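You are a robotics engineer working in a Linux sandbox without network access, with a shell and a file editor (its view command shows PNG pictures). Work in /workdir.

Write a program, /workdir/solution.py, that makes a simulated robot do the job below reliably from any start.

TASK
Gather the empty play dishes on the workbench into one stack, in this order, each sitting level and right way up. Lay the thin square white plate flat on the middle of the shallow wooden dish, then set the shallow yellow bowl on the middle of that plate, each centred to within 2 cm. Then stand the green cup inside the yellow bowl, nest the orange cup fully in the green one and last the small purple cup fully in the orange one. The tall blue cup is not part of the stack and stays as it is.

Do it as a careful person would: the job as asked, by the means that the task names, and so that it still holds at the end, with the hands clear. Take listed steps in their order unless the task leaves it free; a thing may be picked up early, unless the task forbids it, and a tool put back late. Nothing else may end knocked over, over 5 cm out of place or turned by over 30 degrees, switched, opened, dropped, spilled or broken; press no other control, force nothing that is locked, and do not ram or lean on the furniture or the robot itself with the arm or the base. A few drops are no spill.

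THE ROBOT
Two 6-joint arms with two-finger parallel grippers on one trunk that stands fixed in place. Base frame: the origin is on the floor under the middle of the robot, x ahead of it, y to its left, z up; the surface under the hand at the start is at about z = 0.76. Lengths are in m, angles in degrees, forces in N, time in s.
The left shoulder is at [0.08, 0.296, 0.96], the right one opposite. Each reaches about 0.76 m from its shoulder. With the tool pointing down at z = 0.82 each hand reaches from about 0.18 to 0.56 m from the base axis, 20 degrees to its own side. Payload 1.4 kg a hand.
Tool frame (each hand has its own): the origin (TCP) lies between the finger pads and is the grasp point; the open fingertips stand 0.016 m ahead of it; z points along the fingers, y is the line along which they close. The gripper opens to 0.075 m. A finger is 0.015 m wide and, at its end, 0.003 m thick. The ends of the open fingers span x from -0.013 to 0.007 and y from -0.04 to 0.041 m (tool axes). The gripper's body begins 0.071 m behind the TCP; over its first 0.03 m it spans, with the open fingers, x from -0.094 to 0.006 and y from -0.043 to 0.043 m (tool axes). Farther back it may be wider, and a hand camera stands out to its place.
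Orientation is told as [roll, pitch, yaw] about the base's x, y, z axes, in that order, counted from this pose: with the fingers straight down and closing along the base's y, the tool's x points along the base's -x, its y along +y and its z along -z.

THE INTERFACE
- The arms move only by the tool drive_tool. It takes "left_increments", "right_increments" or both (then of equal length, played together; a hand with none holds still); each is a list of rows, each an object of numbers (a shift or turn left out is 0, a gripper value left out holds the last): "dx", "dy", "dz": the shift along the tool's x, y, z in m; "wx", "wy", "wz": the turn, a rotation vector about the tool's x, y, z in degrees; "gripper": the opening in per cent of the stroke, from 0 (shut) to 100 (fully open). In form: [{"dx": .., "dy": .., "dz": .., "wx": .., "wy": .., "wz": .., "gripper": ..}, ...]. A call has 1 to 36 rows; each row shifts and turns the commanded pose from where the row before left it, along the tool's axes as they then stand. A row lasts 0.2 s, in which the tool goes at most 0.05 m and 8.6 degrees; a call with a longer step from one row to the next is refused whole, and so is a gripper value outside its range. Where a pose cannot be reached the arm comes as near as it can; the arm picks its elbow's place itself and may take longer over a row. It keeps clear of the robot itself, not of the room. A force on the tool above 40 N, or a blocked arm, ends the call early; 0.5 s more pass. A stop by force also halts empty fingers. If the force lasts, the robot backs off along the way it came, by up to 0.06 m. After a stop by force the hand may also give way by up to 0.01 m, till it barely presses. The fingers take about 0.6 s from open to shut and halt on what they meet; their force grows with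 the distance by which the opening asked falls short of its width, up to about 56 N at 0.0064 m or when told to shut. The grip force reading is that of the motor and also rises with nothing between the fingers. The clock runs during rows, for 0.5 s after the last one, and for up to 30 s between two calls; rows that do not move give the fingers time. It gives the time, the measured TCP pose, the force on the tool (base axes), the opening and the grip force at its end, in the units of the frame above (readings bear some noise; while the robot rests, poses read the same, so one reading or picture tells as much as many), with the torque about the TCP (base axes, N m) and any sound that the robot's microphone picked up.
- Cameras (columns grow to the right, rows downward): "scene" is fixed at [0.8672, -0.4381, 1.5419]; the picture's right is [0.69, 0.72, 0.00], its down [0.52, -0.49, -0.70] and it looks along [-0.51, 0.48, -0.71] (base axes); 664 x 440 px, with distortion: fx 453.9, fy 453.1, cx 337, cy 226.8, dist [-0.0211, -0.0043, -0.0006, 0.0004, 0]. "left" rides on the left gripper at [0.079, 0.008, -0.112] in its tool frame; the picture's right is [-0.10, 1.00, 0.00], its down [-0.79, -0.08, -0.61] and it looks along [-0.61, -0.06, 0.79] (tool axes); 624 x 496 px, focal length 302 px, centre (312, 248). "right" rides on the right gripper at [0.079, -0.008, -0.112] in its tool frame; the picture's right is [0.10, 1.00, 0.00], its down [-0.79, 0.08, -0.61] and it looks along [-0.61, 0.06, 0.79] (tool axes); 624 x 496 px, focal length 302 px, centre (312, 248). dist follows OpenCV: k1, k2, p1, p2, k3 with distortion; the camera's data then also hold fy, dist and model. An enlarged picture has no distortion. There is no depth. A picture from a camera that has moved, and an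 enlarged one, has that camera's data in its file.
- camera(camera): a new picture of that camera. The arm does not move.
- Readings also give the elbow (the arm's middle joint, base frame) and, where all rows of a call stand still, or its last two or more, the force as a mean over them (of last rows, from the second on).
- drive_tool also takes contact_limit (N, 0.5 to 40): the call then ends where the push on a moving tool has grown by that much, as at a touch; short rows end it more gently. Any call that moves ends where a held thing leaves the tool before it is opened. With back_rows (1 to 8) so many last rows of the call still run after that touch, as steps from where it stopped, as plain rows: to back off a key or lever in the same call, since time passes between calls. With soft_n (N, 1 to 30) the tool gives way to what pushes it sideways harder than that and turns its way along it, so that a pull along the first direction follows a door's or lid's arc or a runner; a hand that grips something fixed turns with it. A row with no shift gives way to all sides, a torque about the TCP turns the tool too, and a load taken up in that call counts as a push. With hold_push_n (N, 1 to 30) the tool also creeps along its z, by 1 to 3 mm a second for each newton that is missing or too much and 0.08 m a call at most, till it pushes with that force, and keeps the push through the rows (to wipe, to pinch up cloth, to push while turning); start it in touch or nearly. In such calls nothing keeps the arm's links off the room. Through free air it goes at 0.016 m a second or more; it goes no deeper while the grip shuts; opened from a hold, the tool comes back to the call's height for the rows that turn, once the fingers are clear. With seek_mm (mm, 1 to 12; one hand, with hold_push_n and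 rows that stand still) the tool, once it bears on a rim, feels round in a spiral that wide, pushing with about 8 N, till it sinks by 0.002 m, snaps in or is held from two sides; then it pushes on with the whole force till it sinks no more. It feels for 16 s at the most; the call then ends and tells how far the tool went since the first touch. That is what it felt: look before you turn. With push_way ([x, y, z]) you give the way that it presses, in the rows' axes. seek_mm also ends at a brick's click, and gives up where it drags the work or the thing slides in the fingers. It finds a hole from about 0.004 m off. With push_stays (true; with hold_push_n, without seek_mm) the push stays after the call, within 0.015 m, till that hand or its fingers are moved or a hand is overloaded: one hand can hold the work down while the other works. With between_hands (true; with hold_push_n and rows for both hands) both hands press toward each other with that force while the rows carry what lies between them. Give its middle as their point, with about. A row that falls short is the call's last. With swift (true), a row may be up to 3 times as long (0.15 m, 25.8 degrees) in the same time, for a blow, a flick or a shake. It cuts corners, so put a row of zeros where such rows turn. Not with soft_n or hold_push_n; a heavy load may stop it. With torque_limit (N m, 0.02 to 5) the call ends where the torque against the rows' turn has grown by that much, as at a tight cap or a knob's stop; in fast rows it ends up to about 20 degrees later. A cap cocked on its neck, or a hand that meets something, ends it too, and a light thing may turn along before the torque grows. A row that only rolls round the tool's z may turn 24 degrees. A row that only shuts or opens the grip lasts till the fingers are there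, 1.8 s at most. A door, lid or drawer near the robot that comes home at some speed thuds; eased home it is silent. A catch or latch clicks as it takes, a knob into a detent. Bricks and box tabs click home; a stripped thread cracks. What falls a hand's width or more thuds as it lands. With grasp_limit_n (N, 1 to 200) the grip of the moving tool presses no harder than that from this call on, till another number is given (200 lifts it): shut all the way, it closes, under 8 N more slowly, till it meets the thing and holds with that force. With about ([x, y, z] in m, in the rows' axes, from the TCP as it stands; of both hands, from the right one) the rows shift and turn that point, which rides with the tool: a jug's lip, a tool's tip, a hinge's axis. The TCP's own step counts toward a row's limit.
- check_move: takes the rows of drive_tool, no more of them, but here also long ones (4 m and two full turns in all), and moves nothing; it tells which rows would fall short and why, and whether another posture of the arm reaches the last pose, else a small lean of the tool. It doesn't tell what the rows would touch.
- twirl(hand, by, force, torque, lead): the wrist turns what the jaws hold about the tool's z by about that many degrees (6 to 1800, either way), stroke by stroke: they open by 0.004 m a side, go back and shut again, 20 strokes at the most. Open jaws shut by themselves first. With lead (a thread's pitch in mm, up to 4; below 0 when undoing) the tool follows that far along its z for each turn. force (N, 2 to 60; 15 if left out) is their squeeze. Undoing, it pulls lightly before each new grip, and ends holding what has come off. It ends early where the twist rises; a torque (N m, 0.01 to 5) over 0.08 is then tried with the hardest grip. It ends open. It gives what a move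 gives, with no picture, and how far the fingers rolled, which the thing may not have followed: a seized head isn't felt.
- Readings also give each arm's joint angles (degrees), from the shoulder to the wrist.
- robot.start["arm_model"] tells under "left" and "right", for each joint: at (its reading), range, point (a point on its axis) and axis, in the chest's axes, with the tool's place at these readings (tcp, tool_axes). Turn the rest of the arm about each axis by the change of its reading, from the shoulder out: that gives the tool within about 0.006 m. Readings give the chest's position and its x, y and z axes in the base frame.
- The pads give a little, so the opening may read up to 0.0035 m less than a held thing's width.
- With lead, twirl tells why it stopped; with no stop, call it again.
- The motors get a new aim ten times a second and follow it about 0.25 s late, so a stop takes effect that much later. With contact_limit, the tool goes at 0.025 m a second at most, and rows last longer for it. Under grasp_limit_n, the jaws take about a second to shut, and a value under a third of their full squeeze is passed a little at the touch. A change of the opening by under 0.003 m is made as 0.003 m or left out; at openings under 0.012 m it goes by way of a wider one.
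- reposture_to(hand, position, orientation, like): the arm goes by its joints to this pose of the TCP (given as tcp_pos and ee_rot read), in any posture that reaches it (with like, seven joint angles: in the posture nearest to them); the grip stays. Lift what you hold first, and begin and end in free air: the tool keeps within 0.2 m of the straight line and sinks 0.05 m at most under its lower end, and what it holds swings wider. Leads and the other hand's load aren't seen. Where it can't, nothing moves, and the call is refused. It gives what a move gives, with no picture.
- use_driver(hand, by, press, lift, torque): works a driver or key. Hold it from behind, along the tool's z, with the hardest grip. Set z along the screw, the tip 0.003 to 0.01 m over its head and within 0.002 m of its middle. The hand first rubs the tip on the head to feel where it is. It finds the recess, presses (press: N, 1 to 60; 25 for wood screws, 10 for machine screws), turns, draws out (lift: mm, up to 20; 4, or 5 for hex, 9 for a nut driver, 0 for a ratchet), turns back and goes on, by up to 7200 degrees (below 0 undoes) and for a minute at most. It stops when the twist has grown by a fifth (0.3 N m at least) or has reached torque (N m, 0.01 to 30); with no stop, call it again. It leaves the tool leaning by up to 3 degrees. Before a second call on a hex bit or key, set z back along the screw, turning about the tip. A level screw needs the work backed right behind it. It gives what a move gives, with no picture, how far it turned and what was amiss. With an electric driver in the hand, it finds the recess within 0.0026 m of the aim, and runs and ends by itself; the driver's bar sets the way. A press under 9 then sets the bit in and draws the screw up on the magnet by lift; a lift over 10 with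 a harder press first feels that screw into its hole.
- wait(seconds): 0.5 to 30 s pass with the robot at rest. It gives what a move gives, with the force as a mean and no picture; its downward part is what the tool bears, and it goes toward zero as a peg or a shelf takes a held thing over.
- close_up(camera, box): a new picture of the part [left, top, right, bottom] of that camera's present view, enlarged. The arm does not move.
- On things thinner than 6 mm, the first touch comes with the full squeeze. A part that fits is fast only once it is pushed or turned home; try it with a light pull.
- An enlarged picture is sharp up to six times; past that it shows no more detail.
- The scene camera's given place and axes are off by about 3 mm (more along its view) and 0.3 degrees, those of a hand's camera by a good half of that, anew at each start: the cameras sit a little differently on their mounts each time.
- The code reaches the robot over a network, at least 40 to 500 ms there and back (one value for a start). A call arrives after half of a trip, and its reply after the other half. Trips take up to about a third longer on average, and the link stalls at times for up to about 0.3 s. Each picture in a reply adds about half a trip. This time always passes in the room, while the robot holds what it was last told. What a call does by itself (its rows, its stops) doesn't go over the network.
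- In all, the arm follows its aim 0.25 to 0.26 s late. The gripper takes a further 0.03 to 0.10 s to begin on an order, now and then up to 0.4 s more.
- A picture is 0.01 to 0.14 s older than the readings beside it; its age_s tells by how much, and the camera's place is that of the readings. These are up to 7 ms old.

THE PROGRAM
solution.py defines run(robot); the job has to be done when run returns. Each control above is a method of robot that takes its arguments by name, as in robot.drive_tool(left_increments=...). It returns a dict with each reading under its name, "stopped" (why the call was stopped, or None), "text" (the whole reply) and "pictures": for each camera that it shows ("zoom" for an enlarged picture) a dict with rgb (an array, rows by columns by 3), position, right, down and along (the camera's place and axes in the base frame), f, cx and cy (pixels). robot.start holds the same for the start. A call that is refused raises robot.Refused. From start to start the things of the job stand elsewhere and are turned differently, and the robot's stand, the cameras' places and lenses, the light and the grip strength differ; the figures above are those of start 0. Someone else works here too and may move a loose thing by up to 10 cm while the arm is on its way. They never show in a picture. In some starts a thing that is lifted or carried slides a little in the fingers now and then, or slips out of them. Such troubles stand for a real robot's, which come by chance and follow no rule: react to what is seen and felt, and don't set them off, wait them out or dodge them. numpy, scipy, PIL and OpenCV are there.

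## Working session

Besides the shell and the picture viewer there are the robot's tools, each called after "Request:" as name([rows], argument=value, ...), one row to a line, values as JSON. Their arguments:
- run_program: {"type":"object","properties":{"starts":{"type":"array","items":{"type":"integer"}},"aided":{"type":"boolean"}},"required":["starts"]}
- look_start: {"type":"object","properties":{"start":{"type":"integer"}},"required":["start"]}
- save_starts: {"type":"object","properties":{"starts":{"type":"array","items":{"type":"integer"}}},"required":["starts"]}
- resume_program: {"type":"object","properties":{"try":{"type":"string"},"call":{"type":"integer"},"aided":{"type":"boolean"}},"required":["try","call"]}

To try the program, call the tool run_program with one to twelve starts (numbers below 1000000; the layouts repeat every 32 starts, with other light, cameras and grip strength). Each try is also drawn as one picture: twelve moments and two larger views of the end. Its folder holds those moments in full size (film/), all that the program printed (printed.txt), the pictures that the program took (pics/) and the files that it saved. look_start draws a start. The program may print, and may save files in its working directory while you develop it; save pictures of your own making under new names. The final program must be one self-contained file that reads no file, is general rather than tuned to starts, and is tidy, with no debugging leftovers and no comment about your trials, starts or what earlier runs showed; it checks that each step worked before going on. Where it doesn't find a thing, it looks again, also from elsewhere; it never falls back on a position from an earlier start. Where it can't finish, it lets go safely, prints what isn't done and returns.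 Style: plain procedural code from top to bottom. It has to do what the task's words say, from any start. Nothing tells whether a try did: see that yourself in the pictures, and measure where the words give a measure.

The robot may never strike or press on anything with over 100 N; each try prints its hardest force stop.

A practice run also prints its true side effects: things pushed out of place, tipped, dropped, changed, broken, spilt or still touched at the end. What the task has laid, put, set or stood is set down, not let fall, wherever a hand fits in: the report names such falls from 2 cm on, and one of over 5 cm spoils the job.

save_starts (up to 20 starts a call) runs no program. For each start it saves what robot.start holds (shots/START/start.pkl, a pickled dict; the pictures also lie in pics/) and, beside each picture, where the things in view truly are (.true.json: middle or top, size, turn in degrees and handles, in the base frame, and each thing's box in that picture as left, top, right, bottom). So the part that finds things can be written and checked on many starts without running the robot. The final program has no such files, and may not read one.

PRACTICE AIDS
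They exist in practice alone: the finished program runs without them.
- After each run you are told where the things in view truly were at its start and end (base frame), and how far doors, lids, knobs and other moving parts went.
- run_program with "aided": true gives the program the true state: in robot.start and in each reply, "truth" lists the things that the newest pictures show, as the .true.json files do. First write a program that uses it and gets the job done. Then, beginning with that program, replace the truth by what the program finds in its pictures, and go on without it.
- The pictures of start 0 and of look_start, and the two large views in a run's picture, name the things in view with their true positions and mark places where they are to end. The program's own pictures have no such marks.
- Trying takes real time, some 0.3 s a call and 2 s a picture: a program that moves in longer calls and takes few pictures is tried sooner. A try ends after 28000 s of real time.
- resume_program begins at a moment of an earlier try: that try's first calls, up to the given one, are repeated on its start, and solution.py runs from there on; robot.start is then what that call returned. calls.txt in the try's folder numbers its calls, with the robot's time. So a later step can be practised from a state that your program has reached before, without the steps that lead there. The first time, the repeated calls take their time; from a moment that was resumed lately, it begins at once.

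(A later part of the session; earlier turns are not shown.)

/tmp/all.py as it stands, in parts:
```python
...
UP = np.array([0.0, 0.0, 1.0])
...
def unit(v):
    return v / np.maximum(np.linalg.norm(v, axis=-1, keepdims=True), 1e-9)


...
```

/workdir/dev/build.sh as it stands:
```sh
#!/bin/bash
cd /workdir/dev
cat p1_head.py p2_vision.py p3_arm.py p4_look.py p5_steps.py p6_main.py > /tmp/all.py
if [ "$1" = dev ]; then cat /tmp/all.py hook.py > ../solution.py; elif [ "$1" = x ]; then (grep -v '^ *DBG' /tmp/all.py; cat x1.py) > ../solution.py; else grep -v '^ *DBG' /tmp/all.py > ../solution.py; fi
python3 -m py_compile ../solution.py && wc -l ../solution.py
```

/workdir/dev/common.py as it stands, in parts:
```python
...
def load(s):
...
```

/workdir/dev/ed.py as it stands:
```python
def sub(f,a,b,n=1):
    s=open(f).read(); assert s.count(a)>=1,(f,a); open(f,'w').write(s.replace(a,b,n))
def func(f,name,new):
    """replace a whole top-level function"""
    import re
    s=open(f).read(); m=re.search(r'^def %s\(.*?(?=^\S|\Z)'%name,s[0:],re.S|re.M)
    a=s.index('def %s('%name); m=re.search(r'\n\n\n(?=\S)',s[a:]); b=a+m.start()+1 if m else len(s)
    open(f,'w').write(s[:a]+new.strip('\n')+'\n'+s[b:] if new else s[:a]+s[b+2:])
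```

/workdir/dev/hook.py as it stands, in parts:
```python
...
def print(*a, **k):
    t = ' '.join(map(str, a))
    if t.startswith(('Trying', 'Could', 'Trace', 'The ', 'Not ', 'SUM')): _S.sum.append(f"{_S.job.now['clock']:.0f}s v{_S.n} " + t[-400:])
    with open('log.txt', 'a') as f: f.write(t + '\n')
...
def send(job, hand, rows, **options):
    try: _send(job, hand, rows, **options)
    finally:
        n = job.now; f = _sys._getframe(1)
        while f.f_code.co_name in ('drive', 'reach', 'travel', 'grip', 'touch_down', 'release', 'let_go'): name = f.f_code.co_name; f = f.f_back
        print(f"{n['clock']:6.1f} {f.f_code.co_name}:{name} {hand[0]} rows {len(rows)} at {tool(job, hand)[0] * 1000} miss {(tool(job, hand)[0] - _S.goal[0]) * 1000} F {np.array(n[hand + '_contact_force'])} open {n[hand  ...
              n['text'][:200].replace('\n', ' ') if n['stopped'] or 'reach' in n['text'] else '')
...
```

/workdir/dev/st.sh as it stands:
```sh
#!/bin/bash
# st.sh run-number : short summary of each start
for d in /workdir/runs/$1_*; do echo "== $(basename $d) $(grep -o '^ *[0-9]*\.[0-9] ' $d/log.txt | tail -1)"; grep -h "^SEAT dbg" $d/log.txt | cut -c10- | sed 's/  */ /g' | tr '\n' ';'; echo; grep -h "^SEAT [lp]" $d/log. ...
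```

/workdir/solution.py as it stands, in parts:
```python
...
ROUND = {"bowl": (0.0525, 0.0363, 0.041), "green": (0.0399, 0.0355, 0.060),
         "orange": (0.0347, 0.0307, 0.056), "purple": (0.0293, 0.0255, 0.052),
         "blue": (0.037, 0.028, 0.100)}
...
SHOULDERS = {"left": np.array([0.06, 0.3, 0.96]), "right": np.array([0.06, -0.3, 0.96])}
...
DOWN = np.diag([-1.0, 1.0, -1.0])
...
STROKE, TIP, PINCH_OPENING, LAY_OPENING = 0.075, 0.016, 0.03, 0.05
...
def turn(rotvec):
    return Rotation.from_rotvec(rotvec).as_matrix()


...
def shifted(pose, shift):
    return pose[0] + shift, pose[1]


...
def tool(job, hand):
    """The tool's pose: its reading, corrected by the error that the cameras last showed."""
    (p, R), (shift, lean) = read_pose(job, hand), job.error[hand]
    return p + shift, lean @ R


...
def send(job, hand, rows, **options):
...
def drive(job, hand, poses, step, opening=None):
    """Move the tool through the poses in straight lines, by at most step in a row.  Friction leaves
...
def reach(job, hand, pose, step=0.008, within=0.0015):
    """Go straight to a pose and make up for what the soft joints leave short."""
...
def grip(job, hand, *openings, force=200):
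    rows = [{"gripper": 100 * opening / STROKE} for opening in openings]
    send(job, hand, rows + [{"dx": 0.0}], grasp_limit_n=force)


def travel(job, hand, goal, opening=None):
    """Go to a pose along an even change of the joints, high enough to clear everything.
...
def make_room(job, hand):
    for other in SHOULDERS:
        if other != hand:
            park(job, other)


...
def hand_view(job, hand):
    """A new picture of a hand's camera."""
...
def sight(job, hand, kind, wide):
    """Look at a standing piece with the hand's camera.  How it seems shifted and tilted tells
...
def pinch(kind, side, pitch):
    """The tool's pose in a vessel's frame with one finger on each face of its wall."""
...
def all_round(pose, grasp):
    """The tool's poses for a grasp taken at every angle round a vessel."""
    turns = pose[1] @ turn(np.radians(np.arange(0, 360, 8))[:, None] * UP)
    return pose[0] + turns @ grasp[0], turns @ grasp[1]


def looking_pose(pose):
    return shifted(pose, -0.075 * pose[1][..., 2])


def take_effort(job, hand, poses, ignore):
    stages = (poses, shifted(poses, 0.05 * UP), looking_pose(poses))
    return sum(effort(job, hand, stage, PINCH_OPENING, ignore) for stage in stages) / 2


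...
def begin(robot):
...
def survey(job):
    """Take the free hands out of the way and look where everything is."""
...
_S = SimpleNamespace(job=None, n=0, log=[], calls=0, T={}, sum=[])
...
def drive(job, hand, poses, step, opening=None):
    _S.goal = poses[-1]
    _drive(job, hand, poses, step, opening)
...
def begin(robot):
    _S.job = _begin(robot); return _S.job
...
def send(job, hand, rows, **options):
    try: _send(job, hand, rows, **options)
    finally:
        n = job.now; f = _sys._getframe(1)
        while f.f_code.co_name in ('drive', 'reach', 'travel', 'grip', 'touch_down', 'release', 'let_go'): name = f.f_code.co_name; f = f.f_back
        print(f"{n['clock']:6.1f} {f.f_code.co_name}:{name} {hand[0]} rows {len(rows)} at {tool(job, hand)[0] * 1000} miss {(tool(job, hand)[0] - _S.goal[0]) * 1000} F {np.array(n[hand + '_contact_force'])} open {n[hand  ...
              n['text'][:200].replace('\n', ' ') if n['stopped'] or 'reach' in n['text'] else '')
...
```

Request:
run_program(starts=[17,20,21,22,23,24,25,26], aided=true)

```text
start 17: the program ran to its end; ended at 303 s after 169 calls; force stops 0; side effects: none; picture: runs/028_start17/film.png
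truly, at the start (base frame, m): art tile middle [0.55, -0.25, 0.862], turned 90.0 degrees; coin dish middle [0.528, -0.004, 0.766], turned -160.0 degrees; bubble trough middle [0.539, 0.18, 0.781], turned -177.0 degrees; big nesting cup middle [0.383, 0.143, 0.79], turned -4.0 degrees; bubble cup top [0.539, 0.18, 0.764], turned -177.0 degrees; middle nesting cup middle [0.383, -0.144, 0.788], turned -54.0 degrees; nest cup top [0.383, 0.143, 0.764], turned -4.0 degrees; small nesting cup middle [0.369, -0.021, 0.786], turned -68.0 degrees; nest cup top [0.383, -0.144, 0.764], turned -54.0 degrees; plastic cup middle [0.55, -0.25, 0.81], turned 90.0 degrees
truly, at the end (base frame, m): art tile middle [0.538, -0.012, 0.766], turned 116.0 degrees; coin dish middle [0.528, -0.004, 0.766], turned -160.0 degrees; bubble trough middle [0.54, -0.015, 0.789], turned 127.0 degrees; big nesting cup middle [0.54, -0.016, 0.807], turned -21.0 degrees; bubble cup top [0.54, -0.015, 0.772], turned 127.0 degrees; middle nesting cup middle [0.54, -0.016, 0.809], turned 44.0 degrees; nest cup top [0.54, -0.015, 0.78], turned -21.0 degrees; small nesting cup middle [0.539, -0.017, 0.811], turned -6.0 degrees; nest cup top [0.54, -0.015, 0.784], turned 44.0 degrees
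truly, parts that move: disc polisher lid turns from 0 (shut) to 100 (open) degrees: -0 at the start, -0 to -0 on the way, -0 at the end; counting coin bank reset button slides from 0 (shut) to 3 (open) mm: -0 at the start, -0 to -0 on the way, -0 at the end; disc polisher crank turns from 0 (shut) to 360 (open) degrees: 0 at the start, 0 to 0 on the way, 0 at the end; cell tester contact flap turns from 0 (shut) to 115 (open) degrees: -0 at the start, -0 to -0 on the way, -0 at the end; cell tester test button slides from 0 (shut) to 3 (open) mm: -0 at the start, -0 to -0 on the way, -0 at the end; orange bench drawer slides from 0 (shut) to 400 (open) mm: 0 at the start, 0 to 0 on the way, 0 at the end; yellow bench drawer slides from 0 (shut) to 400 (open) mm: 0 at the start, 0 to 0 on the way, 0 at the end; circuit board contact flap turns from 0 (shut) to 115 (open) degrees: -0 at the start, -0 to -0 on the way, -0 at the end
302s v61 The stack is complete.

start 20: the program ran to its end; ended at 359 s after 198 calls; force stops 0; side effects: none; picture: runs/028_start20/film.png
truly, at the start (base frame, m): art tile middle [0.6, -0.3, 0.862], turned 90.0 degrees; coin dish middle [0.577, 0.062, 0.766], turned 82.0 degrees; bubble trough middle [0.605, 0.232, 0.781], turned -172.0 degrees; big nesting cup middle [0.456, 0.383, 0.79], turned 1.0 degrees; bubble cup top [0.605, 0.232, 0.764], turned -172.0 degrees; middle nesting cup middle [0.435, 0.048, 0.788], turned 64.0 degrees; nest cup top [0.456, 0.383, 0.764], turned 1.0 degrees; small nesting cup middle [0.471, 0.228, 0.786], turned 15.0 degrees; plastic cup middle [0.6, -0.3, 0.81], turned 90.0 degrees
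truly, at the end (base frame, m): art tile middle [0.581, 0.071, 0.766], turned 164.0 degrees; coin dish middle [0.577, 0.062, 0.766], turned 82.0 degrees; bubble trough middle [0.587, 0.067, 0.789], turned 175.0 degrees; big nesting cup middle [0.587, 0.068, 0.807], turned 60.0 degrees; bubble cup top [0.587, 0.067, 0.772], turned 175.0 degrees; middle nesting cup middle [0.587, 0.068, 0.809], turned 34.0 degrees; nest cup top [0.587, 0.067, 0.78], turned 60.0 degrees; small nesting cup middle [0.586, 0.067, 0.811], turned 61.0 degrees; nest cup top [0.587, 0.067, 0.784], turned 34.0 degrees
truly, parts that move: cell tester test button slides from 0 (shut) to 3 (open) mm: -0 at the start, -0 to -0 on the way, -0 at the end; cell tester contact flap turns from 0 (shut) to 115 (open) degrees: -0 at the start, -0 to -0 on the way, -0 at the end; disc polisher crank turns from 0 (shut) to 360 (open) degrees: 0 at the start, 0 to 0 on the way, 0 at the end; disc polisher lid turns from 0 (shut) to 100 (open) degrees: -0 at the start, -0 to -0 on the way, -0 at the end; orange bench drawer slides from 0 (shut) to 400 (open) mm: 0 at the start, 0 to 0 on the way, 0 at the end; circuit board contact flap turns from 0 (shut) to 115 (open) degrees: -0 at the start, -0 to -0 on the way, -0 at the end; toy safe number button slides from 0 (shut) to 3 (open) mm: -0 at the start, -0 to -0 on the way, -0 at the end; counting coin bank reset button slides from 0 (shut) to 3 (open) mm: -0 at the start, -0 to -0 on the way, -0 at the end
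358s v73 The stack is complete.

start 21: the program ran to its end; ended at 289 s after 170 calls; force stops 0; side effects: none; picture: runs/028_start21/film.png
truly, at the start (base frame, m): art tile middle [0.55, -0.2, 0.862], turned 90.0 degrees; coin dish middle [0.519, 0.046, 0.766], turned -144.0 degrees; bubble trough middle [0.542, 0.268, 0.781], turned 1.0 degrees; big nesting cup middle [0.453, 0.418, 0.79], turned 30.0 degrees; bubble cup top [0.542, 0.268, 0.764], turned 1.0 degrees; middle nesting cup middle [0.404, 0.21, 0.788], turned 79.0 degrees; nest cup top [0.453, 0.418, 0.764], turned 30.0 degrees; small nesting cup middle [0.44, 0.302, 0.786], turned -179.0 degrees; nest cup top [0.404, 0.21, 0.764], turned 79.0 degrees; plastic cup middle [0.55, -0.2, 0.81], turned 90.0 degrees; rechargeable cell middle [0.647, -0.295, 0.791], turned -90.0 degrees; cell tester test button middle [0.66, -0.2, 0.789], slid to -0.0 (shut 0.0, open 0.003); rechargeable cell middle [0.689, -0.295, 0.791], turned -90.0 degrees; circuit board contact flap middle [0.71, -0.402, 0.83], turned to -0.0 degrees (shut 0.0, open 115.0); cell rack middle [0.71, -0.295, 0.769], turned -90.0 degrees; cell tester middle [0.7, -0.2, 0.798], turned -90.0 degrees
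truly, at the end (base frame, m): art tile middle [0.528, 0.042, 0.766], turned 135.0 degrees; coin dish middle [0.519, 0.046, 0.766], turned -144.0 degrees; bubble trough middle [0.534, 0.034, 0.788], turned -70.0 degrees; big nesting cup middle [0.534, 0.036, 0.806], turned 12.0 degrees; bubble cup top [0.534, 0.034, 0.772], turned -70.0 degrees; middle nesting cup middle [0.533, 0.037, 0.808], turned -14.0 degrees; small nesting cup middle [0.532, 0.036, 0.81], turned -167.0 degrees; nest cup top [0.534, 0.034, 0.784], turned -14.0 degrees
truly, parts that move: cell tester test button slides from 0 (shut) to 3 (open) mm: -0 at the start, -0 to -0 on the way, -0 at the end; circuit board contact flap turns from 0 (shut) to 115 (open) degrees: -0 at the start, -0 to -0 on the way, -0 at the end; disc polisher lid turns from 0 (shut) to 100 (open) degrees: -0 at the start, -0 to -0 on the way, -0 at the end; disc polisher crank turns from 0 (shut) to 360 (open) degrees: 0 at the start, 0 to 0 on the way, 0 at the end; cell tester contact flap turns from 0 (shut) to 115 (open) degrees: -0 at the start, -0 to -0 on the way, -0 at the end; counting coin bank reset button slides from 0 (shut) to 3 (open) mm: -0 at the start, -0 to -0 on the way, -0 at the end; yellow bench drawer slides from 0 (shut) to 400 (open) mm: 0 at the start, 0 to 0 on the way, 0 at the end; toy safe door turns from 0 (shut) to 110 (open) degrees: 0 at the start, 0 to 0 on the way, 0 at the end
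289s v64 The stack is complete.

start 22: the program ran to its end; ended at 363 s after 169 calls; force stops 0; side effects: none; picture: runs/028_start22/film.png
truly, at the start (base frame, m): art tile middle [0.6, -0.25, 0.862], turned 90.0 degrees; coin dish middle [0.567, -0.017, 0.766], turned -55.0 degrees; bubble trough middle [0.601, 0.148, 0.781], turned 3.0 degrees; big nesting cup middle [0.466, 0.285, 0.79], turned -68.0 degrees; bubble cup top [0.601, 0.148, 0.764], turned 3.0 degrees; middle nesting cup middle [0.43, 0.033, 0.788], turned 90.0 degrees; nest cup top [0.466, 0.285, 0.764], turned -68.0 degrees; small nesting cup middle [0.499, 0.153, 0.786], turned 173.0 degrees; nest cup top [0.43, 0.033, 0.764], turned 90.0 degrees; plastic cup middle [0.6, -0.25, 0.81], turned 90.0 degrees
truly, at the end (base frame, m): art tile middle [0.561, -0.012, 0.766], turned 113.0 degrees; coin dish middle [0.567, -0.017, 0.766], turned -56.0 degrees; bubble trough middle [0.563, -0.015, 0.788], turned 9.0 degrees; big nesting cup middle [0.561, -0.014, 0.806], turned -165.0 degrees; bubble cup top [0.563, -0.015, 0.772], turned 9.0 degrees; middle nesting cup middle [0.56, -0.014, 0.808], turned 125.0 degrees; nest cup top [0.564, -0.015, 0.78], turned -165.0 degrees; small nesting cup middle [0.558, -0.014, 0.81], turned -147.0 degrees; nest cup top [0.562, -0.015, 0.784], turned 125.0 degrees
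truly, parts that move: cell tester test button slides from 0 (shut) to 3 (open) mm: -0 at the start, -0 to -0 on the way, -0 at the end; circuit board contact flap turns from 0 (shut) to 115 (open) degrees: -0 at the start, -0 to -0 on the way, -0 at the end; cell tester contact flap turns from 0 (shut) to 115 (open) degrees: -0 at the start, -0 to -0 on the way, -0 at the end; disc polisher lid turns from 0 (shut) to 100 (open) degrees: -0 at the start, -0 to -0 on the way, -0 at the end; disc polisher crank turns from 0 (shut) to 360 (open) degrees: 0 at the start, 0 to 0 on the way, 0 at the end; orange bench drawer slides from 0 (shut) to 400 (open) mm: 0 at the start, 0 to 0 on the way, 0 at the end; counting coin bank reset button slides from 0 (shut) to 3 (open) mm: -0 at the start, -0 to -0 on the way, -0 at the end; toy safe door turns from 0 (shut) to 110 (open) degrees: 0 at the start, 0 to 0 on the way, 0 at the end
361s v61 The stack is complete.

start 23: the program ran to its end; ended at 285 s after 170 calls; force stops 0; side effects: none; picture: runs/028_start23/film.png
truly, at the start (base frame, m): art tile middle [0.55, -0.3, 0.862], turned 90.0 degrees; coin dish middle [0.511, 0.061, 0.766], turned 87.0 degrees; bubble trough middle [0.558, 0.308, 0.781], turned -173.0 degrees; big nesting cup middle [0.416, 0.392, 0.79], turned -133.0 degrees; bubble cup top [0.558, 0.308, 0.764], turned -173.0 degrees; middle nesting cup middle [0.369, 0.088, 0.788], turned 58.0 degrees; nest cup top [0.416, 0.392, 0.764], turned -133.0 degrees; small nesting cup middle [0.42, 0.266, 0.786], turned -83.0 degrees; nest cup top [0.369, 0.088, 0.764], turned 58.0 degrees; plastic cup middle [0.55, -0.3, 0.81], turned 90.0 degrees; rechargeable cell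 middle [0.647, -0.395, 0.791], turned -90.0 degrees; game disc middle [0.69, 0.264, 0.791], turned -90.0 degrees; cell tester test button middle [0.66, -0.3, 0.789], slid to -0.0 (shut 0.0, open 0.003); disc polisher lid middle [0.706, 0.084, 0.849], turned to -0.0 degrees (shut 0.0, open 100.0); disc stand middle [0.69, 0.264, 0.778], turned 90.0 degrees; rechargeable cell middle [0.689, -0.395, 0.791], turned -90.0 degrees
truly, at the end (base frame, m): art tile middle [0.517, 0.058, 0.766], turned -173.0 degrees; coin dish middle [0.511, 0.061, 0.766], turned 87.0 degrees; bubble trough middle [0.518, 0.057, 0.789], turned 160.0 degrees; big nesting cup middle [0.518, 0.057, 0.807], turned -76.0 degrees; bubble cup top [0.518, 0.057, 0.772], turned 160.0 degrees; middle nesting cup middle [0.519, 0.057, 0.809], turned 131.0 degrees; nest cup top [0.518, 0.057, 0.781], turned -76.0 degrees; small nesting cup middle [0.519, 0.057, 0.811], turned -25.0 degrees; nest cup top [0.519, 0.057, 0.784], turned 131.0 degrees; plastic cup middle [0.55, -0.3, 0.81], turned 90.0 degrees
truly, parts that move: cell tester test button slides from 0 (shut) to 3 (open) mm: -0 at the start, -0 to -0 on the way, -0 at the end; disc polisher lid turns from 0 (shut) to 100 (open) degrees: -0 at the start, -0 to -0 on the way, -0 at the end; cell tester contact flap turns from 0 (shut) to 115 (open) degrees: -0 at the start, -0 to -0 on the way, -0 at the end; disc polisher crank turns from 0 (shut) to 360 (open) degrees: 0 at the start, 0 to 0 on the way, 0 at the end; orange bench drawer slides from 0 (shut) to 400 (open) mm: 0 at the start, 0 to 0 on the way, 0 at the end; circuit board contact flap turns from 0 (shut) to 115 (open) degrees: -0 at the start, -0 to -0 on the way, -0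 at the end; toy safe door turns from 0 (shut) to 110 (open) degrees: 0 at the start, 0 to 0 on the way, 0 at the end; toy safe number button slides from 0 (shut) to 3 (open) mm: -0 at the start, -0 to -0 on the way, -0 at the end
285s v61 The stack is complete.

start 24: the program ran to its end; ended at 333 s after 189 calls; force stops 0; side effects: none; picture: runs/028_start24/film.png
truly, at the start (base frame, m): art tile middle [0.5, -0.25, 0.862], turned 90.0 degrees; coin dish middle [0.538, -0.052, 0.766], turned 76.0 degrees; bubble trough middle [0.556, 0.201, 0.781], turned -168.0 degrees; big nesting cup middle [0.466, 0.338, 0.79], turned 159.0 degrees; bubble cup top [0.556, 0.201, 0.764], turned -168.0 degrees; middle nesting cup middle [0.323, -0.086, 0.788], turned 112.0 degrees; nest cup top [0.466, 0.338, 0.764], turned 159.0 degrees; small nesting cup middle [0.406, 0.131, 0.786], turned 9.0 degrees; nest cup top [0.323, -0.086, 0.764], turned 112.0 degrees; plastic cup middle [0.5, -0.25, 0.81], turned 90.0 degrees; rechargeable cell middle [0.597, -0.345, 0.791], turned -90.0 degrees; circuit board contact flap middle [0.66, -0.452, 0.83], turned to -0.0 degrees (shut 0.0, open 115.0); rechargeable cell middle [0.639, -0.345, 0.791], turned -90.0 degrees; cell tester test button middle [0.61, -0.25, 0.789], slid to -0.0 (shut 0.0, open 0.003)
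truly, at the end (base frame, m): art tile middle [0.525, -0.052, 0.766], turned 85.0 degrees; coin dish middle [0.524, -0.046, 0.766], turned 76.0 degrees; bubble trough middle [0.519, -0.052, 0.789], turned -156.0 degrees; big nesting cup middle [0.519, -0.053, 0.806], turned -180.0 degrees; bubble cup top [0.519, -0.052, 0.772], turned -156.0 degrees; middle nesting cup middle [0.519, -0.054, 0.808], turned 0.0 degrees; nest cup top [0.519, -0.051, 0.78], turned -180.0 degrees; small nesting cup middle [0.519, -0.055, 0.81], turned -40.0 degrees; nest cup top [0.519, -0.052, 0.784], turned 0.0 degrees; plastic cup middle [0.5, -0.25, 0.81], turned 90.0 degrees
truly, parts that move: circuit board contact flap turns from 0 (shut) to 115 (open) degrees: -0 at the start, -0 to -0 on the way, -0 at the end; cell tester test button slides from 0 (shut) to 3 (open) mm: -0 at the start, -0 to -0 on the way, -0 at the end; disc polisher lid turns from 0 (shut) to 100 (open) degrees: -0 at the start, -0 to -0 on the way, -0 at the end; disc polisher crank turns from 0 (shut) to 360 (open) degrees: 0 at the start, 0 to 0 on the way, 0 at the end; counting coin bank reset button slides from 0 (shut) to 3 (open) mm: -0 at the start, -0 to -0 on the way, -0 at the end; cell tester contact flap turns from 0 (shut) to 115 (open) degrees: -0 at the start, -0 to -0 on the way, -0 at the end; orange bench drawer slides from 0 (shut) to 400 (open) mm: 0 at the start, 0 to 0 on the way, 0 at the end; toy safe number button slides from 0 (shut) to 3 (open) mm: -0 at the start, -0 to -0 on the way, -0 at the end
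158s v32 Trying again: the green is not where it was.
333s v66 The stack is complete.

start 25: the program ran to its end; ended at 279 s after 166 calls; force stops 0; side effects: none; picture: runs/028_start25/film.png
truly, at the start (base frame, m): art tile middle [0.55, -0.2, 0.862], turned 90.0 degrees; coin dish middle [0.506, 0.047, 0.766], turned -82.0 degrees; bubble trough middle [0.52, 0.216, 0.781], turned -15.0 degrees; big nesting cup middle [0.461, 0.404, 0.79], turned 123.0 degrees; bubble cup top [0.52, 0.216, 0.764], turned -15.0 degrees; middle nesting cup middle [0.369, -0.001, 0.788], turned 95.0 degrees; nest cup top [0.461, 0.404, 0.764], turned 123.0 degrees; small nesting cup middle [0.387, 0.281, 0.786], turned -167.0 degrees; nest cup top [0.369, -0.001, 0.764], turned 95.0 degrees; plastic cup middle [0.55, -0.2, 0.81], turned 90.0 degrees; rechargeable cell middle [0.647, -0.295, 0.791], turned -90.0 degrees; game disc middle [0.69, 0.229, 0.791], turned -90.0 degrees; disc stand middle [0.69, 0.229, 0.778], turned 90.0 degrees
truly, at the end (base frame, m): art tile middle [0.512, 0.036, 0.766], turned 103.0 degrees; coin dish middle [0.506, 0.047, 0.766], turned -82.0 degrees; bubble trough middle [0.516, 0.039, 0.789], turned -24.0 degrees; big nesting cup middle [0.517, 0.039, 0.807], turned 67.0 degrees; bubble cup top [0.516, 0.039, 0.772], turned -24.0 degrees; middle nesting cup middle [0.519, 0.039, 0.808], turned 172.0 degrees; nest cup top [0.515, 0.039, 0.78], turned 67.0 degrees; small nesting cup middle [0.52, 0.039, 0.81], turned -100.0 degrees; nest cup top [0.517, 0.039, 0.784], turned 172.0 degrees
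truly, parts that move: disc polisher lid turns from 0 (shut) to 100 (open) degrees: -0 at the start, -0 to -0 on the way, -0 at the end; disc polisher crank turns from 0 (shut) to 360 (open) degrees: 0 at the start, 0 to 0 on the way, 0 at the end; counting coin bank reset button slides from 0 (shut) to 3 (open) mm: -0 at the start, -0 to -0 on the way, -0 at the end; cell tester test button slides from 0 (shut) to 3 (open) mm: -0 at the start, -0 to -0 on the way, -0 at the end; cell tester contact flap turns from 0 (shut) to 115 (open) degrees: -0 at the start, -0 to -0 on the way, -0 at the end; orange bench drawer slides from 0 (shut) to 400 (open) mm: 0 at the start, 0 to 0 on the way, 0 at the end; toy safe number button slides from 0 (shut) to 3 (open) mm: -0 at the start, -0 to -0 on the way, -0 at the end; yellow bench drawer slides from 0 (shut) to 400 (open) mm: 0 at the start, 0 to 0 on the way, 0 at the end
279s v61 The stack is complete.

start 26: the program ran to its end; ended at 332 s after 197 calls; force stops 0; side effects: none; picture: runs/028_start26/film.png
truly, at the start (base frame, m): art tile middle [0.5, -0.2, 0.862], turned 90.0 degrees; coin dish middle [0.463, 0.141, 0.766], turned -112.0 degrees; bubble trough middle [0.474, 0.32, 0.781], turned 44.0 degrees; big nesting cup middle [0.42, 0.504, 0.79], turned 155.0 degrees; bubble cup top [0.474, 0.32, 0.764], turned 44.0 degrees; middle nesting cup middle [0.319, 0.121, 0.788], turned 160.0 degrees; small nesting cup middle [0.34, 0.364, 0.786], turned -51.0 degrees; nest cup top [0.319, 0.121, 0.764], turned 160.0 degrees; plastic cup middle [0.5, -0.2, 0.81], turned 90.0 degrees; rechargeable cell middle [0.597, -0.295, 0.791], turned -90.0 degrees; cell tester test button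 middle [0.61, -0.2, 0.789], slid to -0.0 (shut 0.0, open 0.003); rechargeable cell middle [0.639, -0.295, 0.791], turned -90.0 degrees; cell rack middle [0.66, -0.295, 0.769], turned -90.0 degrees; cell tester middle [0.65, -0.2, 0.798], turned -90.0 degrees; rechargeable cell middle [0.681, -0.295, 0.791], turned -90.0 degrees; cell tester contact flap middle [0.69, -0.2, 0.84], turned to -0.0 degrees (shut 0.0, open 115.0)
truly, at the end (base frame, m): art tile middle [0.462, 0.129, 0.766], turned 73.0 degrees; coin dish middle [0.463, 0.141, 0.766], turned -112.0 degrees; bubble trough middle [0.462, 0.125, 0.788], turned 25.0 degrees; big nesting cup middle [0.463, 0.127, 0.806], turned 153.0 degrees; middle nesting cup middle [0.464, 0.128, 0.808], turned -117.0 degrees; small nesting cup middle [0.464, 0.129, 0.81], turned 79.0 degrees
truly, parts that move: cell tester test button slides from 0 (shut) to 3 (open) mm: -0 at the start, -0 to -0 on the way, -0 at the end; cell tester contact flap turns from 0 (shut) to 115 (open) degrees: -0 at the start, -0 to -0 on the way, -0 at the end; disc polisher lid turns from 0 (shut) to 100 (open) degrees: -0 at the start, -0 to -0 on the way, -0 at the end; disc polisher crank turns from 0 (shut) to 360 (open) degrees: 0 at the start, 0 to 0 on the way, 0 at the end; counting coin bank reset button slides from 0 (shut) to 3 (open) mm: -0 at the start, -0 to -0 on the way, -0 at the end; toy safe number button slides from 0 (shut) to 3 (open) mm: -0 at the start, -0 to -0 on the way, -0 at the end; toy safe door turns from 0 (shut) to 110 (open) degrees: 0 at the start, 0 to 0 on the way, 0 at the end; orange bench drawer slides from 0 (shut) to 400 (open) mm: 0 at the start, 0 to 0 on the way, 0 at the end
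331s v72 Not done: the green is tilted by 7 degrees.
```

```bash
cd /workdir/dev; ./st.sh 028
```

```text
== 028_start17  302.4 
[ 2. -5. 36.] 54 110.0;[10. -8. 0.] 0 116.0;[10. -8. 0.] 0 116.0;
pl 13/13mm 0/0d
pl 14/13mm 0/0d | bo 3/3mm 0/0d
 bo 4/4mm 0/0d | gr 1/1mm 2/1d
 gr 2/1mm 1/2d | or 3/0mm 2/2d z3
 or 2/0mm 2/2d z3 | pu 3/1mm 3/2d z2
END pl 14/13mm 0/0d | bo 5/4mm 0/0d | gr 2/1mm 1/2d | or 2/0mm 2/2d z3 | pu 3/1mm 3/2d z2
== 028_start20  358.0 
[ 1. 1. 36.] 49 171.0;[4. 9. 0.] 0 164.0;[4. 9. 0.] 0 164.0;
pl 10/10mm 0/0d
pl 10/10mm 0/0d | bo 9/9mm 0/0d
 bo 9/8mm 0/0d | gr 2/1mm 5/4d
 bo 7/7mm 0/0d | gr 1/1mm 3/3d
 gr 1/1mm 2/2d | or 2/1mm 3/2d z7
 or 2/0mm 3/2d z6 | pu 3/1mm 3/2d z8
END pl 10/10mm 0/0d | bo 7/7mm 0/0d | gr 1/1mm 3/2d | or 2/0mm 3/2d z6 | pu 3/1mm 3/2d z8
== 028_start21  288.9 
[ 6. -4. 38.] 60 127.0;[ 13. -10. 25.] 34 136.0;[ 9. -4. 0.] 0 135.0;
pl 10/10mm 0/0d
pl 10/10mm 0/0d | bo 9/9mm 0/0d
 bo 11/11mm 0/0d | gr 0/1mm 4/4d
 gr 1/1mm 6/7d | or 2/2mm 6/7d z6
 or 2/1mm 6/7d z6 | pu 3/1mm 6/7d z6
END pl 10/10mm 0/0d | bo 11/10mm 0/0d | gr 1/2mm 6/7d | or 2/1mm 6/7d z6 | pu 3/1mm 6/7d z6
== 028_start22  361.2 
[-4. 6. 35.] 53 125.0;[-6. 5. 0.] 0 113.0;[-6. 5. 0.] 0 113.0;
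pl 7/8mm 0/0d
pl 7/8mm 0/0d | bo 3/2mm 0/0d
 bo 3/4mm 0/0d | gr 1/1mm 3/3d
 gr 1/1mm 5/5d | or 1/1mm 5/5d z7
 or 1/1mm 6/7d z7 | pu 2/2mm 6/7d z7
END pl 7/8mm 0/0d | bo 3/4mm 0/0d | gr 1/2mm 7/7d | or 1/1mm 6/7d z7 | pu 2/2mm 6/7d z7
== 028_start23  285.0 
[ 5. 0. 36.] 53 177.0;[ 6. -3. 0.] 0 -173.0;[ 6. -3. 0.] 0 -173.0;
pl 7/7mm 0/0d
pl 7/7mm 0/0d | bo 4/4mm 0/0d
 bo 3/2mm 0/0d | gr 1/1mm 1/1d
 gr 1/0mm 1/1d | or 3/1mm 1/1d z7
 or 3/1mm 1/1d z7 | pu 3/0mm 2/1d z5
END pl 6/7mm 0/0d | bo 2/1mm 0/0d | gr 2/0mm 1/1d | or 3/1mm 1/1d z7 | pu 3/0mm 2/1d z5
== 028_start24  332.6 
[ 1. -2. 34.] 46 76.0;[ 0. -6. 0.] 0 86.0;[ 0. -6. 0.] 0 86.0;
pl 5/6mm 0/0d
pl 8/6mm 0/0d | bo 10/8mm 0/0d
pl 6/6mm 0/0d | bo 8/8mm 0/0d
 bo 6/7mm 0/0d | gr 1/1mm 1/1d
 gr 1/1mm 2/4d | or 1/0mm 4/4d z6
 or 2/1mm 5/5d z6 | pu 3/1mm 6/5d z4
END pl 6/6mm 0/0d | bo 5/6mm 0/0d | gr 1/1mm 3/5d | or 2/1mm 5/5d z6 | pu 3/1mm 6/5d z4
== 028_start25  279.0 
[ 2. -11. 39.] 62 98.0;[ 6. -11. 0.] 0 103.0;[ 6. -11. 0.] 0 103.0;
pl 13/13mm 0/0d
pl 13/13mm 0/0d | bo 4/4mm 0/0d
 bo 3/5mm 0/0d | gr 2/1mm 3/3d
 gr 1/1mm 3/4d | or 2/2mm 5/4d z4
 or 2/2mm 5/4d z5 | pu 3/1mm 5/4d z3
END pl 13/13mm 0/0d | bo 3/5mm 0/0d | gr 1/1mm 4/4d | or 2/2mm 5/4d z5 | pu 3/1mm 5/4d z3
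== 028_start26  331.4 
[-5. -9. 38.] 60 68.0;[ -1. -12. 0.] 0 73.0;[ -1. -12. 0.] 0 73.0;
pl 12/12mm 0/0d
pl 12/12mm 0/0d | bo 4/3mm 0/0d
 bo 4/3mm 0/0d | gr 1/1mm 4/4d
 bo 5/4mm 0/0d | gr 1/1mm 1/2d
 gr 2/2mm 7/5d | or 1/1mm 5/5d z4
 or 1/1mm 7/7d z4 | pu 3/1mm 7/7d z5
END pl 12/12mm 0/0d | bo 5/4mm 0/0d | gr 2/2mm 7/7d | or 1/1mm 7/7d z4 | pu 3/1mm 7/7d z5
```

```bash
cd /workdir/dev; cat > t23.py <<'EOF'
import sys,pickle,glob
exec(open('/workdir/dev/show.py').read().split("if __name__")[0])
np.set_printoptions(precision=1,suppress=True,linewidth=200)
for run in sorted(sum((glob.glob(f'/workdir/runs/{a}*') for a in sys.argv[1:]),[])):
    log=pickle.load(open(run+'/fits.pkl','rb'))
    for kind in ('green','orange','purple'):
        H=[e for e in log if e['by']=='check_hold' and e['kind']==kind]
        if not H: continue
        e=H[-1]; n=e['n']
        G=[x for x in log if x['by']=='measure' and x['kind']=='green']
        best=lambda L:max(L,key=lambda x:x['result'][1])
        nb=[x['n'] for x in G if x['n']<n]; na=[x['n'] for x in G if x['n']>n]
        if not na: continue
        a=best([x for x in G if x['n']==min(na)]); 
        ax=e['axes']; y=unit(np.cross(UP,np.cross(ax[0],UP)))  # about the closing axis
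        cup=e['result'][0]; tcp=e['pos']; 
        side=np.sign((e['pos']-cup[0])@y); u=side*y; w=unit((e['pos']-cup[0])*[1,1,0]-((e['pos']-cup[0])@u)*u)
        f=lambda R:np.degrees(np.array([R[:,2]@u,R[:,2]@w]))
        s=f"{run[-7:]} {kind:6s} held {f(cup[1])}"
        if nb and kind!='green':
            b=best([x for x in G if x['n']==max(nb)])
            s+=f" before {f(b['result'][0][1])} ({b['T']['green']['tilt']}) change {f(a['result'][0][1])-f(b['result'][0][1])}"
        print(s,f"after {f(a['result'][0][1])} ({a['T']['green']['tilt']}) pitch {np.degrees(np.arcsin(-ax[2][2])):.0f}")
EOF
python3 t23.py 028 | sort -k2,2 -s; head -20 e1.py | cut -c1-150; grep -il "inside\|expand" *.py
```

```text
start17 green  held [-0.  -0.2] after [-2.  -0.8] (1) pitch 19
start20 green  held [-0.2 -0.1] after [2.3 2.1] (3) pitch 15
start21 green  held [ 0.1 -0.2] after [1.2 3.3] (4) pitch 16
start22 green  held [-0.1  0.2] after [1.9 2.2] (3) pitch 11
start23 green  held [0.1 0.2] after [-0.6 -0.3] (1) pitch 24
start24 green  held [ 0.1 -0. ] after [0.2 0.9] (1) pitch 16
start25 green  held [0.1 0. ] after [-2.7  1.3] (3) pitch 58
start26 green  held [0.1 0.3] after [-0.5  1.2] (2) pitch 46
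start17 orange held [ 1.  -1.8] before [ 0.6 -2.1] (1) change [-1.   2.8] after [-0.4  0.8] (2) pitch 20
start20 orange held [0.3 2.9] before [0.4 3. ] (3) change [-0.2 -0.9] after [0.3 2.2] (2) pitch 14
start21 orange held [1.  3.5] before [1.  3.4] (4) change [0.6 2.6] after [1.6 6. ] (7) pitch 20
start22 orange held [1.4 2.5] before [1.5 2.5] (3) change [1.6 1.6] after [3.1 4.1] (5) pitch 6
start23 orange held [-0.5 -0.1] before [-0.5 -0.4] (1) change [1.2 1.2] after [0.6 0.8] (1) pitch 17
start24 orange held [-0.2  0.8] before [-0.5  0.8] (1) change [ 2.7 -0.5] after [2.2 0.3] (4) pitch 23
start25 orange held [-0.6 -3.2] before [-0.5 -3. ] (3) change [ 1.9 -0.1] after [ 1.4 -3.1] (4) pitch 20
start26 orange held [-0.3 -1.3] before [-0.1 -1.3] (2) change [ 6.1 -2.3] after [ 6.  -3.6] (5) pitch 51
start17 purple held [-1.9  1. ] before [-0.5  0.7] (2) change [-0.2  0. ] after [-0.7  0.8] (2) pitch 17
start20 purple held [1.1 2.6] before [-1.  2.] (2) change [-0.5  0.2] after [-1.4  2.2] (2) pitch 5
start21 purple held [-0.   6.6] before [1.4 6. ] (7) change [-0.2  0. ] after [1.2 6. ] (7) pitch 17
start22 purple held [1.2 5. ] before [2.9 4.3] (5) change [1.5 0.9] after [4.4 5.2] (7) pitch 3
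start23 purple held [-0.3 -2.1] before [0.5 0.9] (1) change [0.1 0.2] after [0.6 1.1] (1) pitch 18
start24 purple held [-4.1  1.4] before [-1.9  1.2] (4) change [-0.4  0.6] after [-2.3  1.8] (5) pitch 14
start25 purple held [-0.4 -4.6] before [ 1.4 -3.1] (4) change [ 0.  -0.1] after [ 1.4 -3.2] (4) pitch 20
start26 purple held [ 4.  -3.1] before [ 6.5 -2.7] (5) change [-0.9 -2.1] after [ 5.5 -4.8] (7) pitch 53
from ed import *
f='p2_vision.py'
sub(f,'''def outline(view, kind, pose, others):
    """Visible sample points on a piece's edges, with their outward directions in the picture,
    the width in pixels of the bright rim band (zero on the silhouette) and their weights."""
    local = corners(kind)
    n = len(local) // 2
    points = placed(pose, local)
    if kind == "plate" and unit(view["pos"] - pose[0]) @ pose[1][:, 2] > 0.38:
        points = points[:n]
''','''def outline(view, kind, pose, others, top_only=False):
    """Visible sample points on a piece's edges, with their outward directions in the picture,
    the width in pixels of the bright rim band (zero on the silhouette) and their weights."""
    local = corners(kind)
    n = len(local) // 2
    points = placed(pose, local[:n] if top_only else local)
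''')
sub(f,'def refine(view, kind, pose, prior, spread, others, stages):','def refine(view, kind, pose, prior, spread, others, stages, top_only=False):')
sub(f,'outline(view, kind, (p, R), others)\n        if len','outline(view, kind, (p, R), others, top_only)\n        if len')
sub(f,'''                              spread, others, fine))
p2_vision.py
```

```bash
cd /workdir/dev; for s in 26 24 22; do grep -n "let_go" ../runs/028_start$s/log.txt | awk -F: '{print $1}' | tail -4 | head -1 | while read l; do sed -n "$((l-6)),$((l+1))p" ../runs/028_start$s/log.txt | sed 's/  */ /g; s/\[ /[/g; s/ \]/]/g' | cut -c1-170; done; echo; done
```

```text
 262.4 stack_vessel:drive l rows 8 at [440.9 138.7 866.6] miss [-0.4 -0.9 -0.4] F [-0.6 0. 1.3] open 4.4 gf 52.1 q [-17 33 87 54 -2 -65] 
 v060 check_hold orange a 0.93 s 0.55 dp [1.1 -0.1 0.3] dr [-0.4 -0.7 -0.5] | true [464. 128. 837.] tilt 2 err [6. -5.4 -2.6]
 v060 check_hold orange a 0.91 s 0.54 dp [0.3 0.1 0.4] dr [-0.1 -0.1 -0.] | true [464. 128. 837.] tilt 2 err [5.4 -5.3 -2.4]
 v060 sight green a 0.96 s 0.38 dp [-1.8 -1.7 -0.6] dr [0.3 0.5 2.4] | true [463. 125. 807.] tilt 2 err [4.6 -3.8 -2.1]
 error left [4. 2. -1.5] [2.1 1.2 1.6]
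 264.8 stack_vessel:drive l rows 6 at [440.7 140.9 854.5] miss [-0.1 1.6 -0.] F [0.9 -1. 1.6] open 4.4 gf 51.8 q [-17 34 88 53 -2 -65] 
 266.0 stack_vessel:let_go l rows 2 at [440.3 140.7 854.2] miss [-0.5 1.4 -0.3] F [0.4 0.3 2.6] open 29.5 gf 0.0 q [-17 34 89 53 -2 -65] 
 267.8 stack_vessel:let_go l rows 6 at [440.6 141. 893.8] miss [0.3 0.3 -0.4] F [0.2 0.5 -2.8] open 29.5 gf 0.0 q [-17 32 83 61 -2 -65] 

 266.6 stack_vessel:drive r rows 7 at [512.6 -76.3 870.6] miss [-0.6 -0.1 1.8] F [0.1 -0.5 1.5] open 3.6 gf 57.9 q [27 42 74 39 -11 28] 
 v054 check_hold orange a 0.95 s 0.57 dp [-1.5 -0.2 0.9] dr [-0.2 0.1 24.3] | true [519. -44. 840.] tilt 0 err [-1.8 -0. 0.9]
 v054 check_hold orange a 0.93 s 0.58 dp [-0.1 0.2 0.2] dr [0. -0.1 0.1] | true [519. -44. 840.] tilt 0 err [-0.5 0.4 0.2]
 v054 sight green a 0.93 s 0.48 dp [0.5 -1.9 -0.8] dr [-0.5 -0. 20.9] | true [519. -47. 807.] tilt 1 err [1. 1.2 -1.6]
 error right [-5.4 2.3 3.2] [0.2 -2. -0.]
 269.1 stack_vessel:drive r rows 6 at [512.8 -76.2 854.1] miss [-0.7 0.2 -2.5] F [-3.9 -1.5 -0.5] open 3.6 gf 58.2 q [27 43 76 36 -11 27] 
 270.4 stack_vessel:let_go r rows 2 at [513.1 -76.4 854.2] miss [-0.4 0. -2.4] F [-1.8 -0.1 0.5] open 30.4 gf 0.0 q [27 43 76 36 -11 27] 
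 272.2 stack_vessel:let_go r rows 6 at [513.7 -76.8 893.5] miss [0.6 -0.4 -0.7] F [-1. -0.5 -2.4] open 30.4 gf 0.0 q [27 41 70 44 -11 27] 

 v049 check_hold orange a 0.82 s 0.56 dp [-0.9 1. 0.9] dr [-0.3 -0.1 2.5] | true [562. -12. 837.] tilt 3 err [-10.1 -1.1 0.5]
 v049 check_hold orange a 0.87 s 0.54 dp [2.3 -3.9 0.8] dr [-6.4 -5.5 24.] | true [562. -12. 837.] tilt 3 err [-11.4 0.2 0.8]
 v049 check_hold orange a 0.81 s 0.56 dp [0.1 0.1 0.5] dr [-0.1 -0.1 -0.] | true [562. -12. 837.] tilt 3 err [-9.1 -2.1 0.1]
 v049 sight green a 0.87 s 0.46 dp [-0.1 -1.8 -0.9] dr [-1.1 0.6 19.2] | true [562. -14. 807.] tilt 3 err [-7.9 -2.6 -1.5]
 error left [-8.6 0.4 -3.3] [3.8 -3.9 -3.6]
 282.2 stack_vessel:drive l rows 7 at [521.7 -28.9 854.3] miss [-1.1 -1.3 0.2] F [0.7 0.7 2.3] open 3.5 gf 50.1 q [-32 43 83 8 -14 12] 
 283.7 stack_vessel:let_go l rows 2 at [522. -28.6 853.5] miss [-0.8 -1. -0.6] F [1.2 -0.1 1.4] open 30.5 gf 0.1 q [-32 43 84 7 -14 12] 
 285.8 stack_vessel:let_go l rows 6 at [521.4 -28.6 890.8] miss [-0.6 0. -2.7] F [-0.7 0.2 -2.2] open 30.5 gf 0.1 q [-32 40 80 14 -14 12] 
```

```bash
cd /workdir/dev; mkdir -p v1; cp p?_*.py v1/; cat > x1.py <<'EOF'

def spread_grasp(kind, pitch, depth=0.02):
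    c, s = np.cos(pitch), np.sin(pitch)
    R = turn([0, -pitch, 0]) @ DOWN
    up = R.T @ UP
    front, back = np.array([0.007, 0, TIP]), np.array([-0.005, 0, TIP])
    level = min(front @ up, back @ up) + depth
    ends = [tip + way * (level - tip @ up) / (way @ up) for tip, way in ((front, -UP), (back, np.array([-0.58, 0, -1])))]
    return ROUND[kind][2] * UP - R @ np.mean(ends, 0), R

def state(job, tag):
    v = hand_view(job, job.active); t = _S.T[job.kind]
    _S.sum.append(f"{tag} t {job.now['clock']:.0f} v{_S.n} open {job.now[job.active + '_opening']*1000:.1f} gf {job.now[job.active + '_gripper_force']} rel {(np.array(t['centre']) - tool(job, job.active)[0]) * 1000} z {t['centre'][2]} tilt {t['tilt']}")
    return v

def _run(robot):
    job = begin(robot)
    survey(job)
    for kind, deg, force in (("orange", 36, 200), ("orange", 36, 10), ("purple", 44, 10), ("green", 20, 10), ("purple", 0, 10)):
      try:
        job.kind = kind
        plans = []
        for hand in SHOULDERS:
            poses = all_round(job.things[kind], spread_grasp(kind, np.radians(deg)))
            taking = take_effort(job, hand, poses, [kind]); i = taking.argmin()
            plans.append((taking[i], hand, (poses[0][i], poses[1][i])))
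        cost, hand, pose = min(plans, key=lambda p: p[0])
        _S.sum.append(f"== {kind} {deg} {force} cost {cost:.1f} x-up {pose[1][2, 0]:.2f}")
        if cost > 400: continue
        make_room(job, hand)
        travel(job, hand, looking_pose(pose), 0.016)
        sight(job, hand, kind, wide=True)
        reach(job, hand, shifted(pose, 0.03 * UP), 0.015, within=0.003)
        sight(job, hand, kind, wide=False)
        reach(job, hand, pose)
        state(job, 'in')
        send(job, hand, [{"gripper": g} for g in (35, 45, 55, 65, 75, 85, 100, 100)] + [{"dx": 0.0}], grasp_limit_n=force)
        state(job, 'open')
        drive(job, hand, [shifted(tool(job, hand), 0.015 * UP)], 0.008)
        state(job, 'lift')
        job.now.update(robot.wait(seconds=25))
        state(job, 'wait')
        reach(job, hand, pose, within=0.003)
        grip(job, hand, 0.016)
        state(job, 'free')
        drive(job, hand, [shifted(tool(job, hand), 0.05 * UP)], 0.01)
      except Trouble as t:
        _S.sum.append(str(t))
        grip(job, hand, 0.016); drive(job, hand, [shifted(tool(job, hand), 0.05 * UP)], 0.01)
EOF
./build.sh dev; cat x1.py >> ../solution.py; python3 - <<'EOF'
exec(open('/workdir/solution.py').read())
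print(spread_grasp('orange',0.6), pinch('orange',1,0.6))
EOF
```

```text
1433 ../solution.py
```

```bash
cd /workdir/dev; cat log.txt; rm log.txt
```

```text
(array([-0. ,  0. ,  0.1]), array([[-0.8,  0. ,  0.6],
       [ 0. ,  1. ,  0. ],
       [-0.6,  0. , -0.8]])) (array([0. , 0. , 0.1]), array([[-0. ,  1. , -0.1],
       [ 0.8,  0. , -0.6],
       [-0.6, -0.1, -0.8]]))
```

Request:
run_program(starts=[26], aided=true)

```text
start 26: the program ran to its end; ended at 48 s after 20 calls; force stops 0; side effects: nest cup is still touched; picture: runs/029_start26/film.png
truly, at the start (base frame, m): art tile middle [0.5, -0.2, 0.862], turned 90.0 degrees; coin dish middle [0.463, 0.141, 0.766], turned -112.0 degrees; bubble trough middle [0.474, 0.32, 0.781], turned 44.0 degrees; big nesting cup middle [0.42, 0.504, 0.79], turned 155.0 degrees; bubble cup top [0.474, 0.32, 0.764], turned 44.0 degrees; middle nesting cup middle [0.319, 0.121, 0.788], turned 160.0 degrees; small nesting cup middle [0.34, 0.364, 0.786], turned -51.0 degrees; nest cup top [0.319, 0.121, 0.764], turned 160.0 degrees; plastic cup middle [0.5, -0.2, 0.81], turned 90.0 degrees; rechargeable cell middle [0.597, -0.295, 0.791], turned -90.0 degrees; cell tester test button middle [0.61, -0.2, 0.789], slid to -0.0 (shut 0.0, open 0.003); rechargeable cell middle [0.639, -0.295, 0.791], turned -90.0 degrees; cell rack middle [0.66, -0.295, 0.769], turned -90.0 degrees; cell tester middle [0.65, -0.2, 0.798], turned -90.0 degrees; rechargeable cell middle [0.681, -0.295, 0.791], turned -90.0 degrees; cell tester contact flap middle [0.69, -0.2, 0.84], turned to -0.0 degrees (shut 0.0, open 115.0)
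truly, at the end (base frame, m): art tile middle [0.5, -0.2, 0.862], turned 90.0 degrees; coin dish middle [0.463, 0.141, 0.766], turned -112.0 degrees; bubble trough middle [0.474, 0.32, 0.781], turned 44.0 degrees; big nesting cup middle [0.42, 0.504, 0.79], turned 155.0 degrees; bubble cup top [0.474, 0.32, 0.764], turned 44.0 degrees; middle nesting cup middle [0.321, 0.122, 0.79], turned 160.0 degrees; small nesting cup middle [0.34, 0.364, 0.786], turned -51.0 degrees; nest cup top [0.321, 0.122, 0.766], turned 160.0 degrees; disc polisher lid middle [0.656, 0.135, 0.849], turned to -0.0 degrees (shut 0.0, open 100.0); disc polisher middle [0.66, 0.135, 0.801], turned -90.0 degrees; orange bench drawer middle [0.499, 0.31, 0.584], slid to 0.0 (shut 0.0, open 0.4); disc polisher crank middle [0.66, 0.034, 0.822], turned to 0.0 degrees (shut 0.0, open 360.0); plastic cup middle [0.5, -0.2, 0.81], turned 90.0 degrees; game disc middle [0.64, 0.315, 0.791], turned -90.0 degrees; disc stand middle [0.64, 0.315, 0.778], turned 90.0 degrees; cell tester test button middle [0.61, -0.2, 0.789], slid to -0.0 (shut 0.0, open 0.003)
truly, parts that move: cell tester test button slides from 0 (shut) to 3 (open) mm: -0 at the start, -0 to -0 on the way, -0 at the end; cell tester contact flap turns from 0 (shut) to 115 (open) degrees: -0 at the start, -0 to -0 on the way, -0 at the end; disc polisher crank turns from 0 (shut) to 360 (open) degrees: 0 at the start, 0 to 0 on the way, 0 at the end; disc polisher lid turns from 0 (shut) to 100 (open) degrees: -0 at the start, -0 to -0 on the way, -0 at the end; orange bench drawer slides from 0 (shut) to 400 (open) mm: 0 at the start, 0 to 0 on the way, 0 at the end
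== orange 36 200 cost 0.0 x-up -0.59
in t 31 v11 open 15.4 gf 0.0 rel [ -6.6   3.4 -24.9] z 0.788 tilt 0
48s v11 job, hand)[0] * 1000} miss {(tool(job, hand)[0] - _S.goal[0]) * 1000} F {np.array(n[hand + '_contact_force'])} open {n[hand + '_opening'] * 1000:.1f} gf {n[hand + '_gripper_force']} q {np.round(joints_for(hand, *read_pose(job, hand))).astype(int)}",
                                                  ^^^^
UnboundLocalError: cannot access local variable 'name' where it is not associated with a value
```

```bash
cd /workdir/dev; sed -i 's/n = job.now; f = _sys._getframe(1)$/n = job.now; f = _sys._getframe(1); name = "send"/' hook.py; grep -c 'name = "send"' hook.py; ./build.sh dev; cat x1.py >> ../solution.py
```

```text
1
1433 ../solution.py
```

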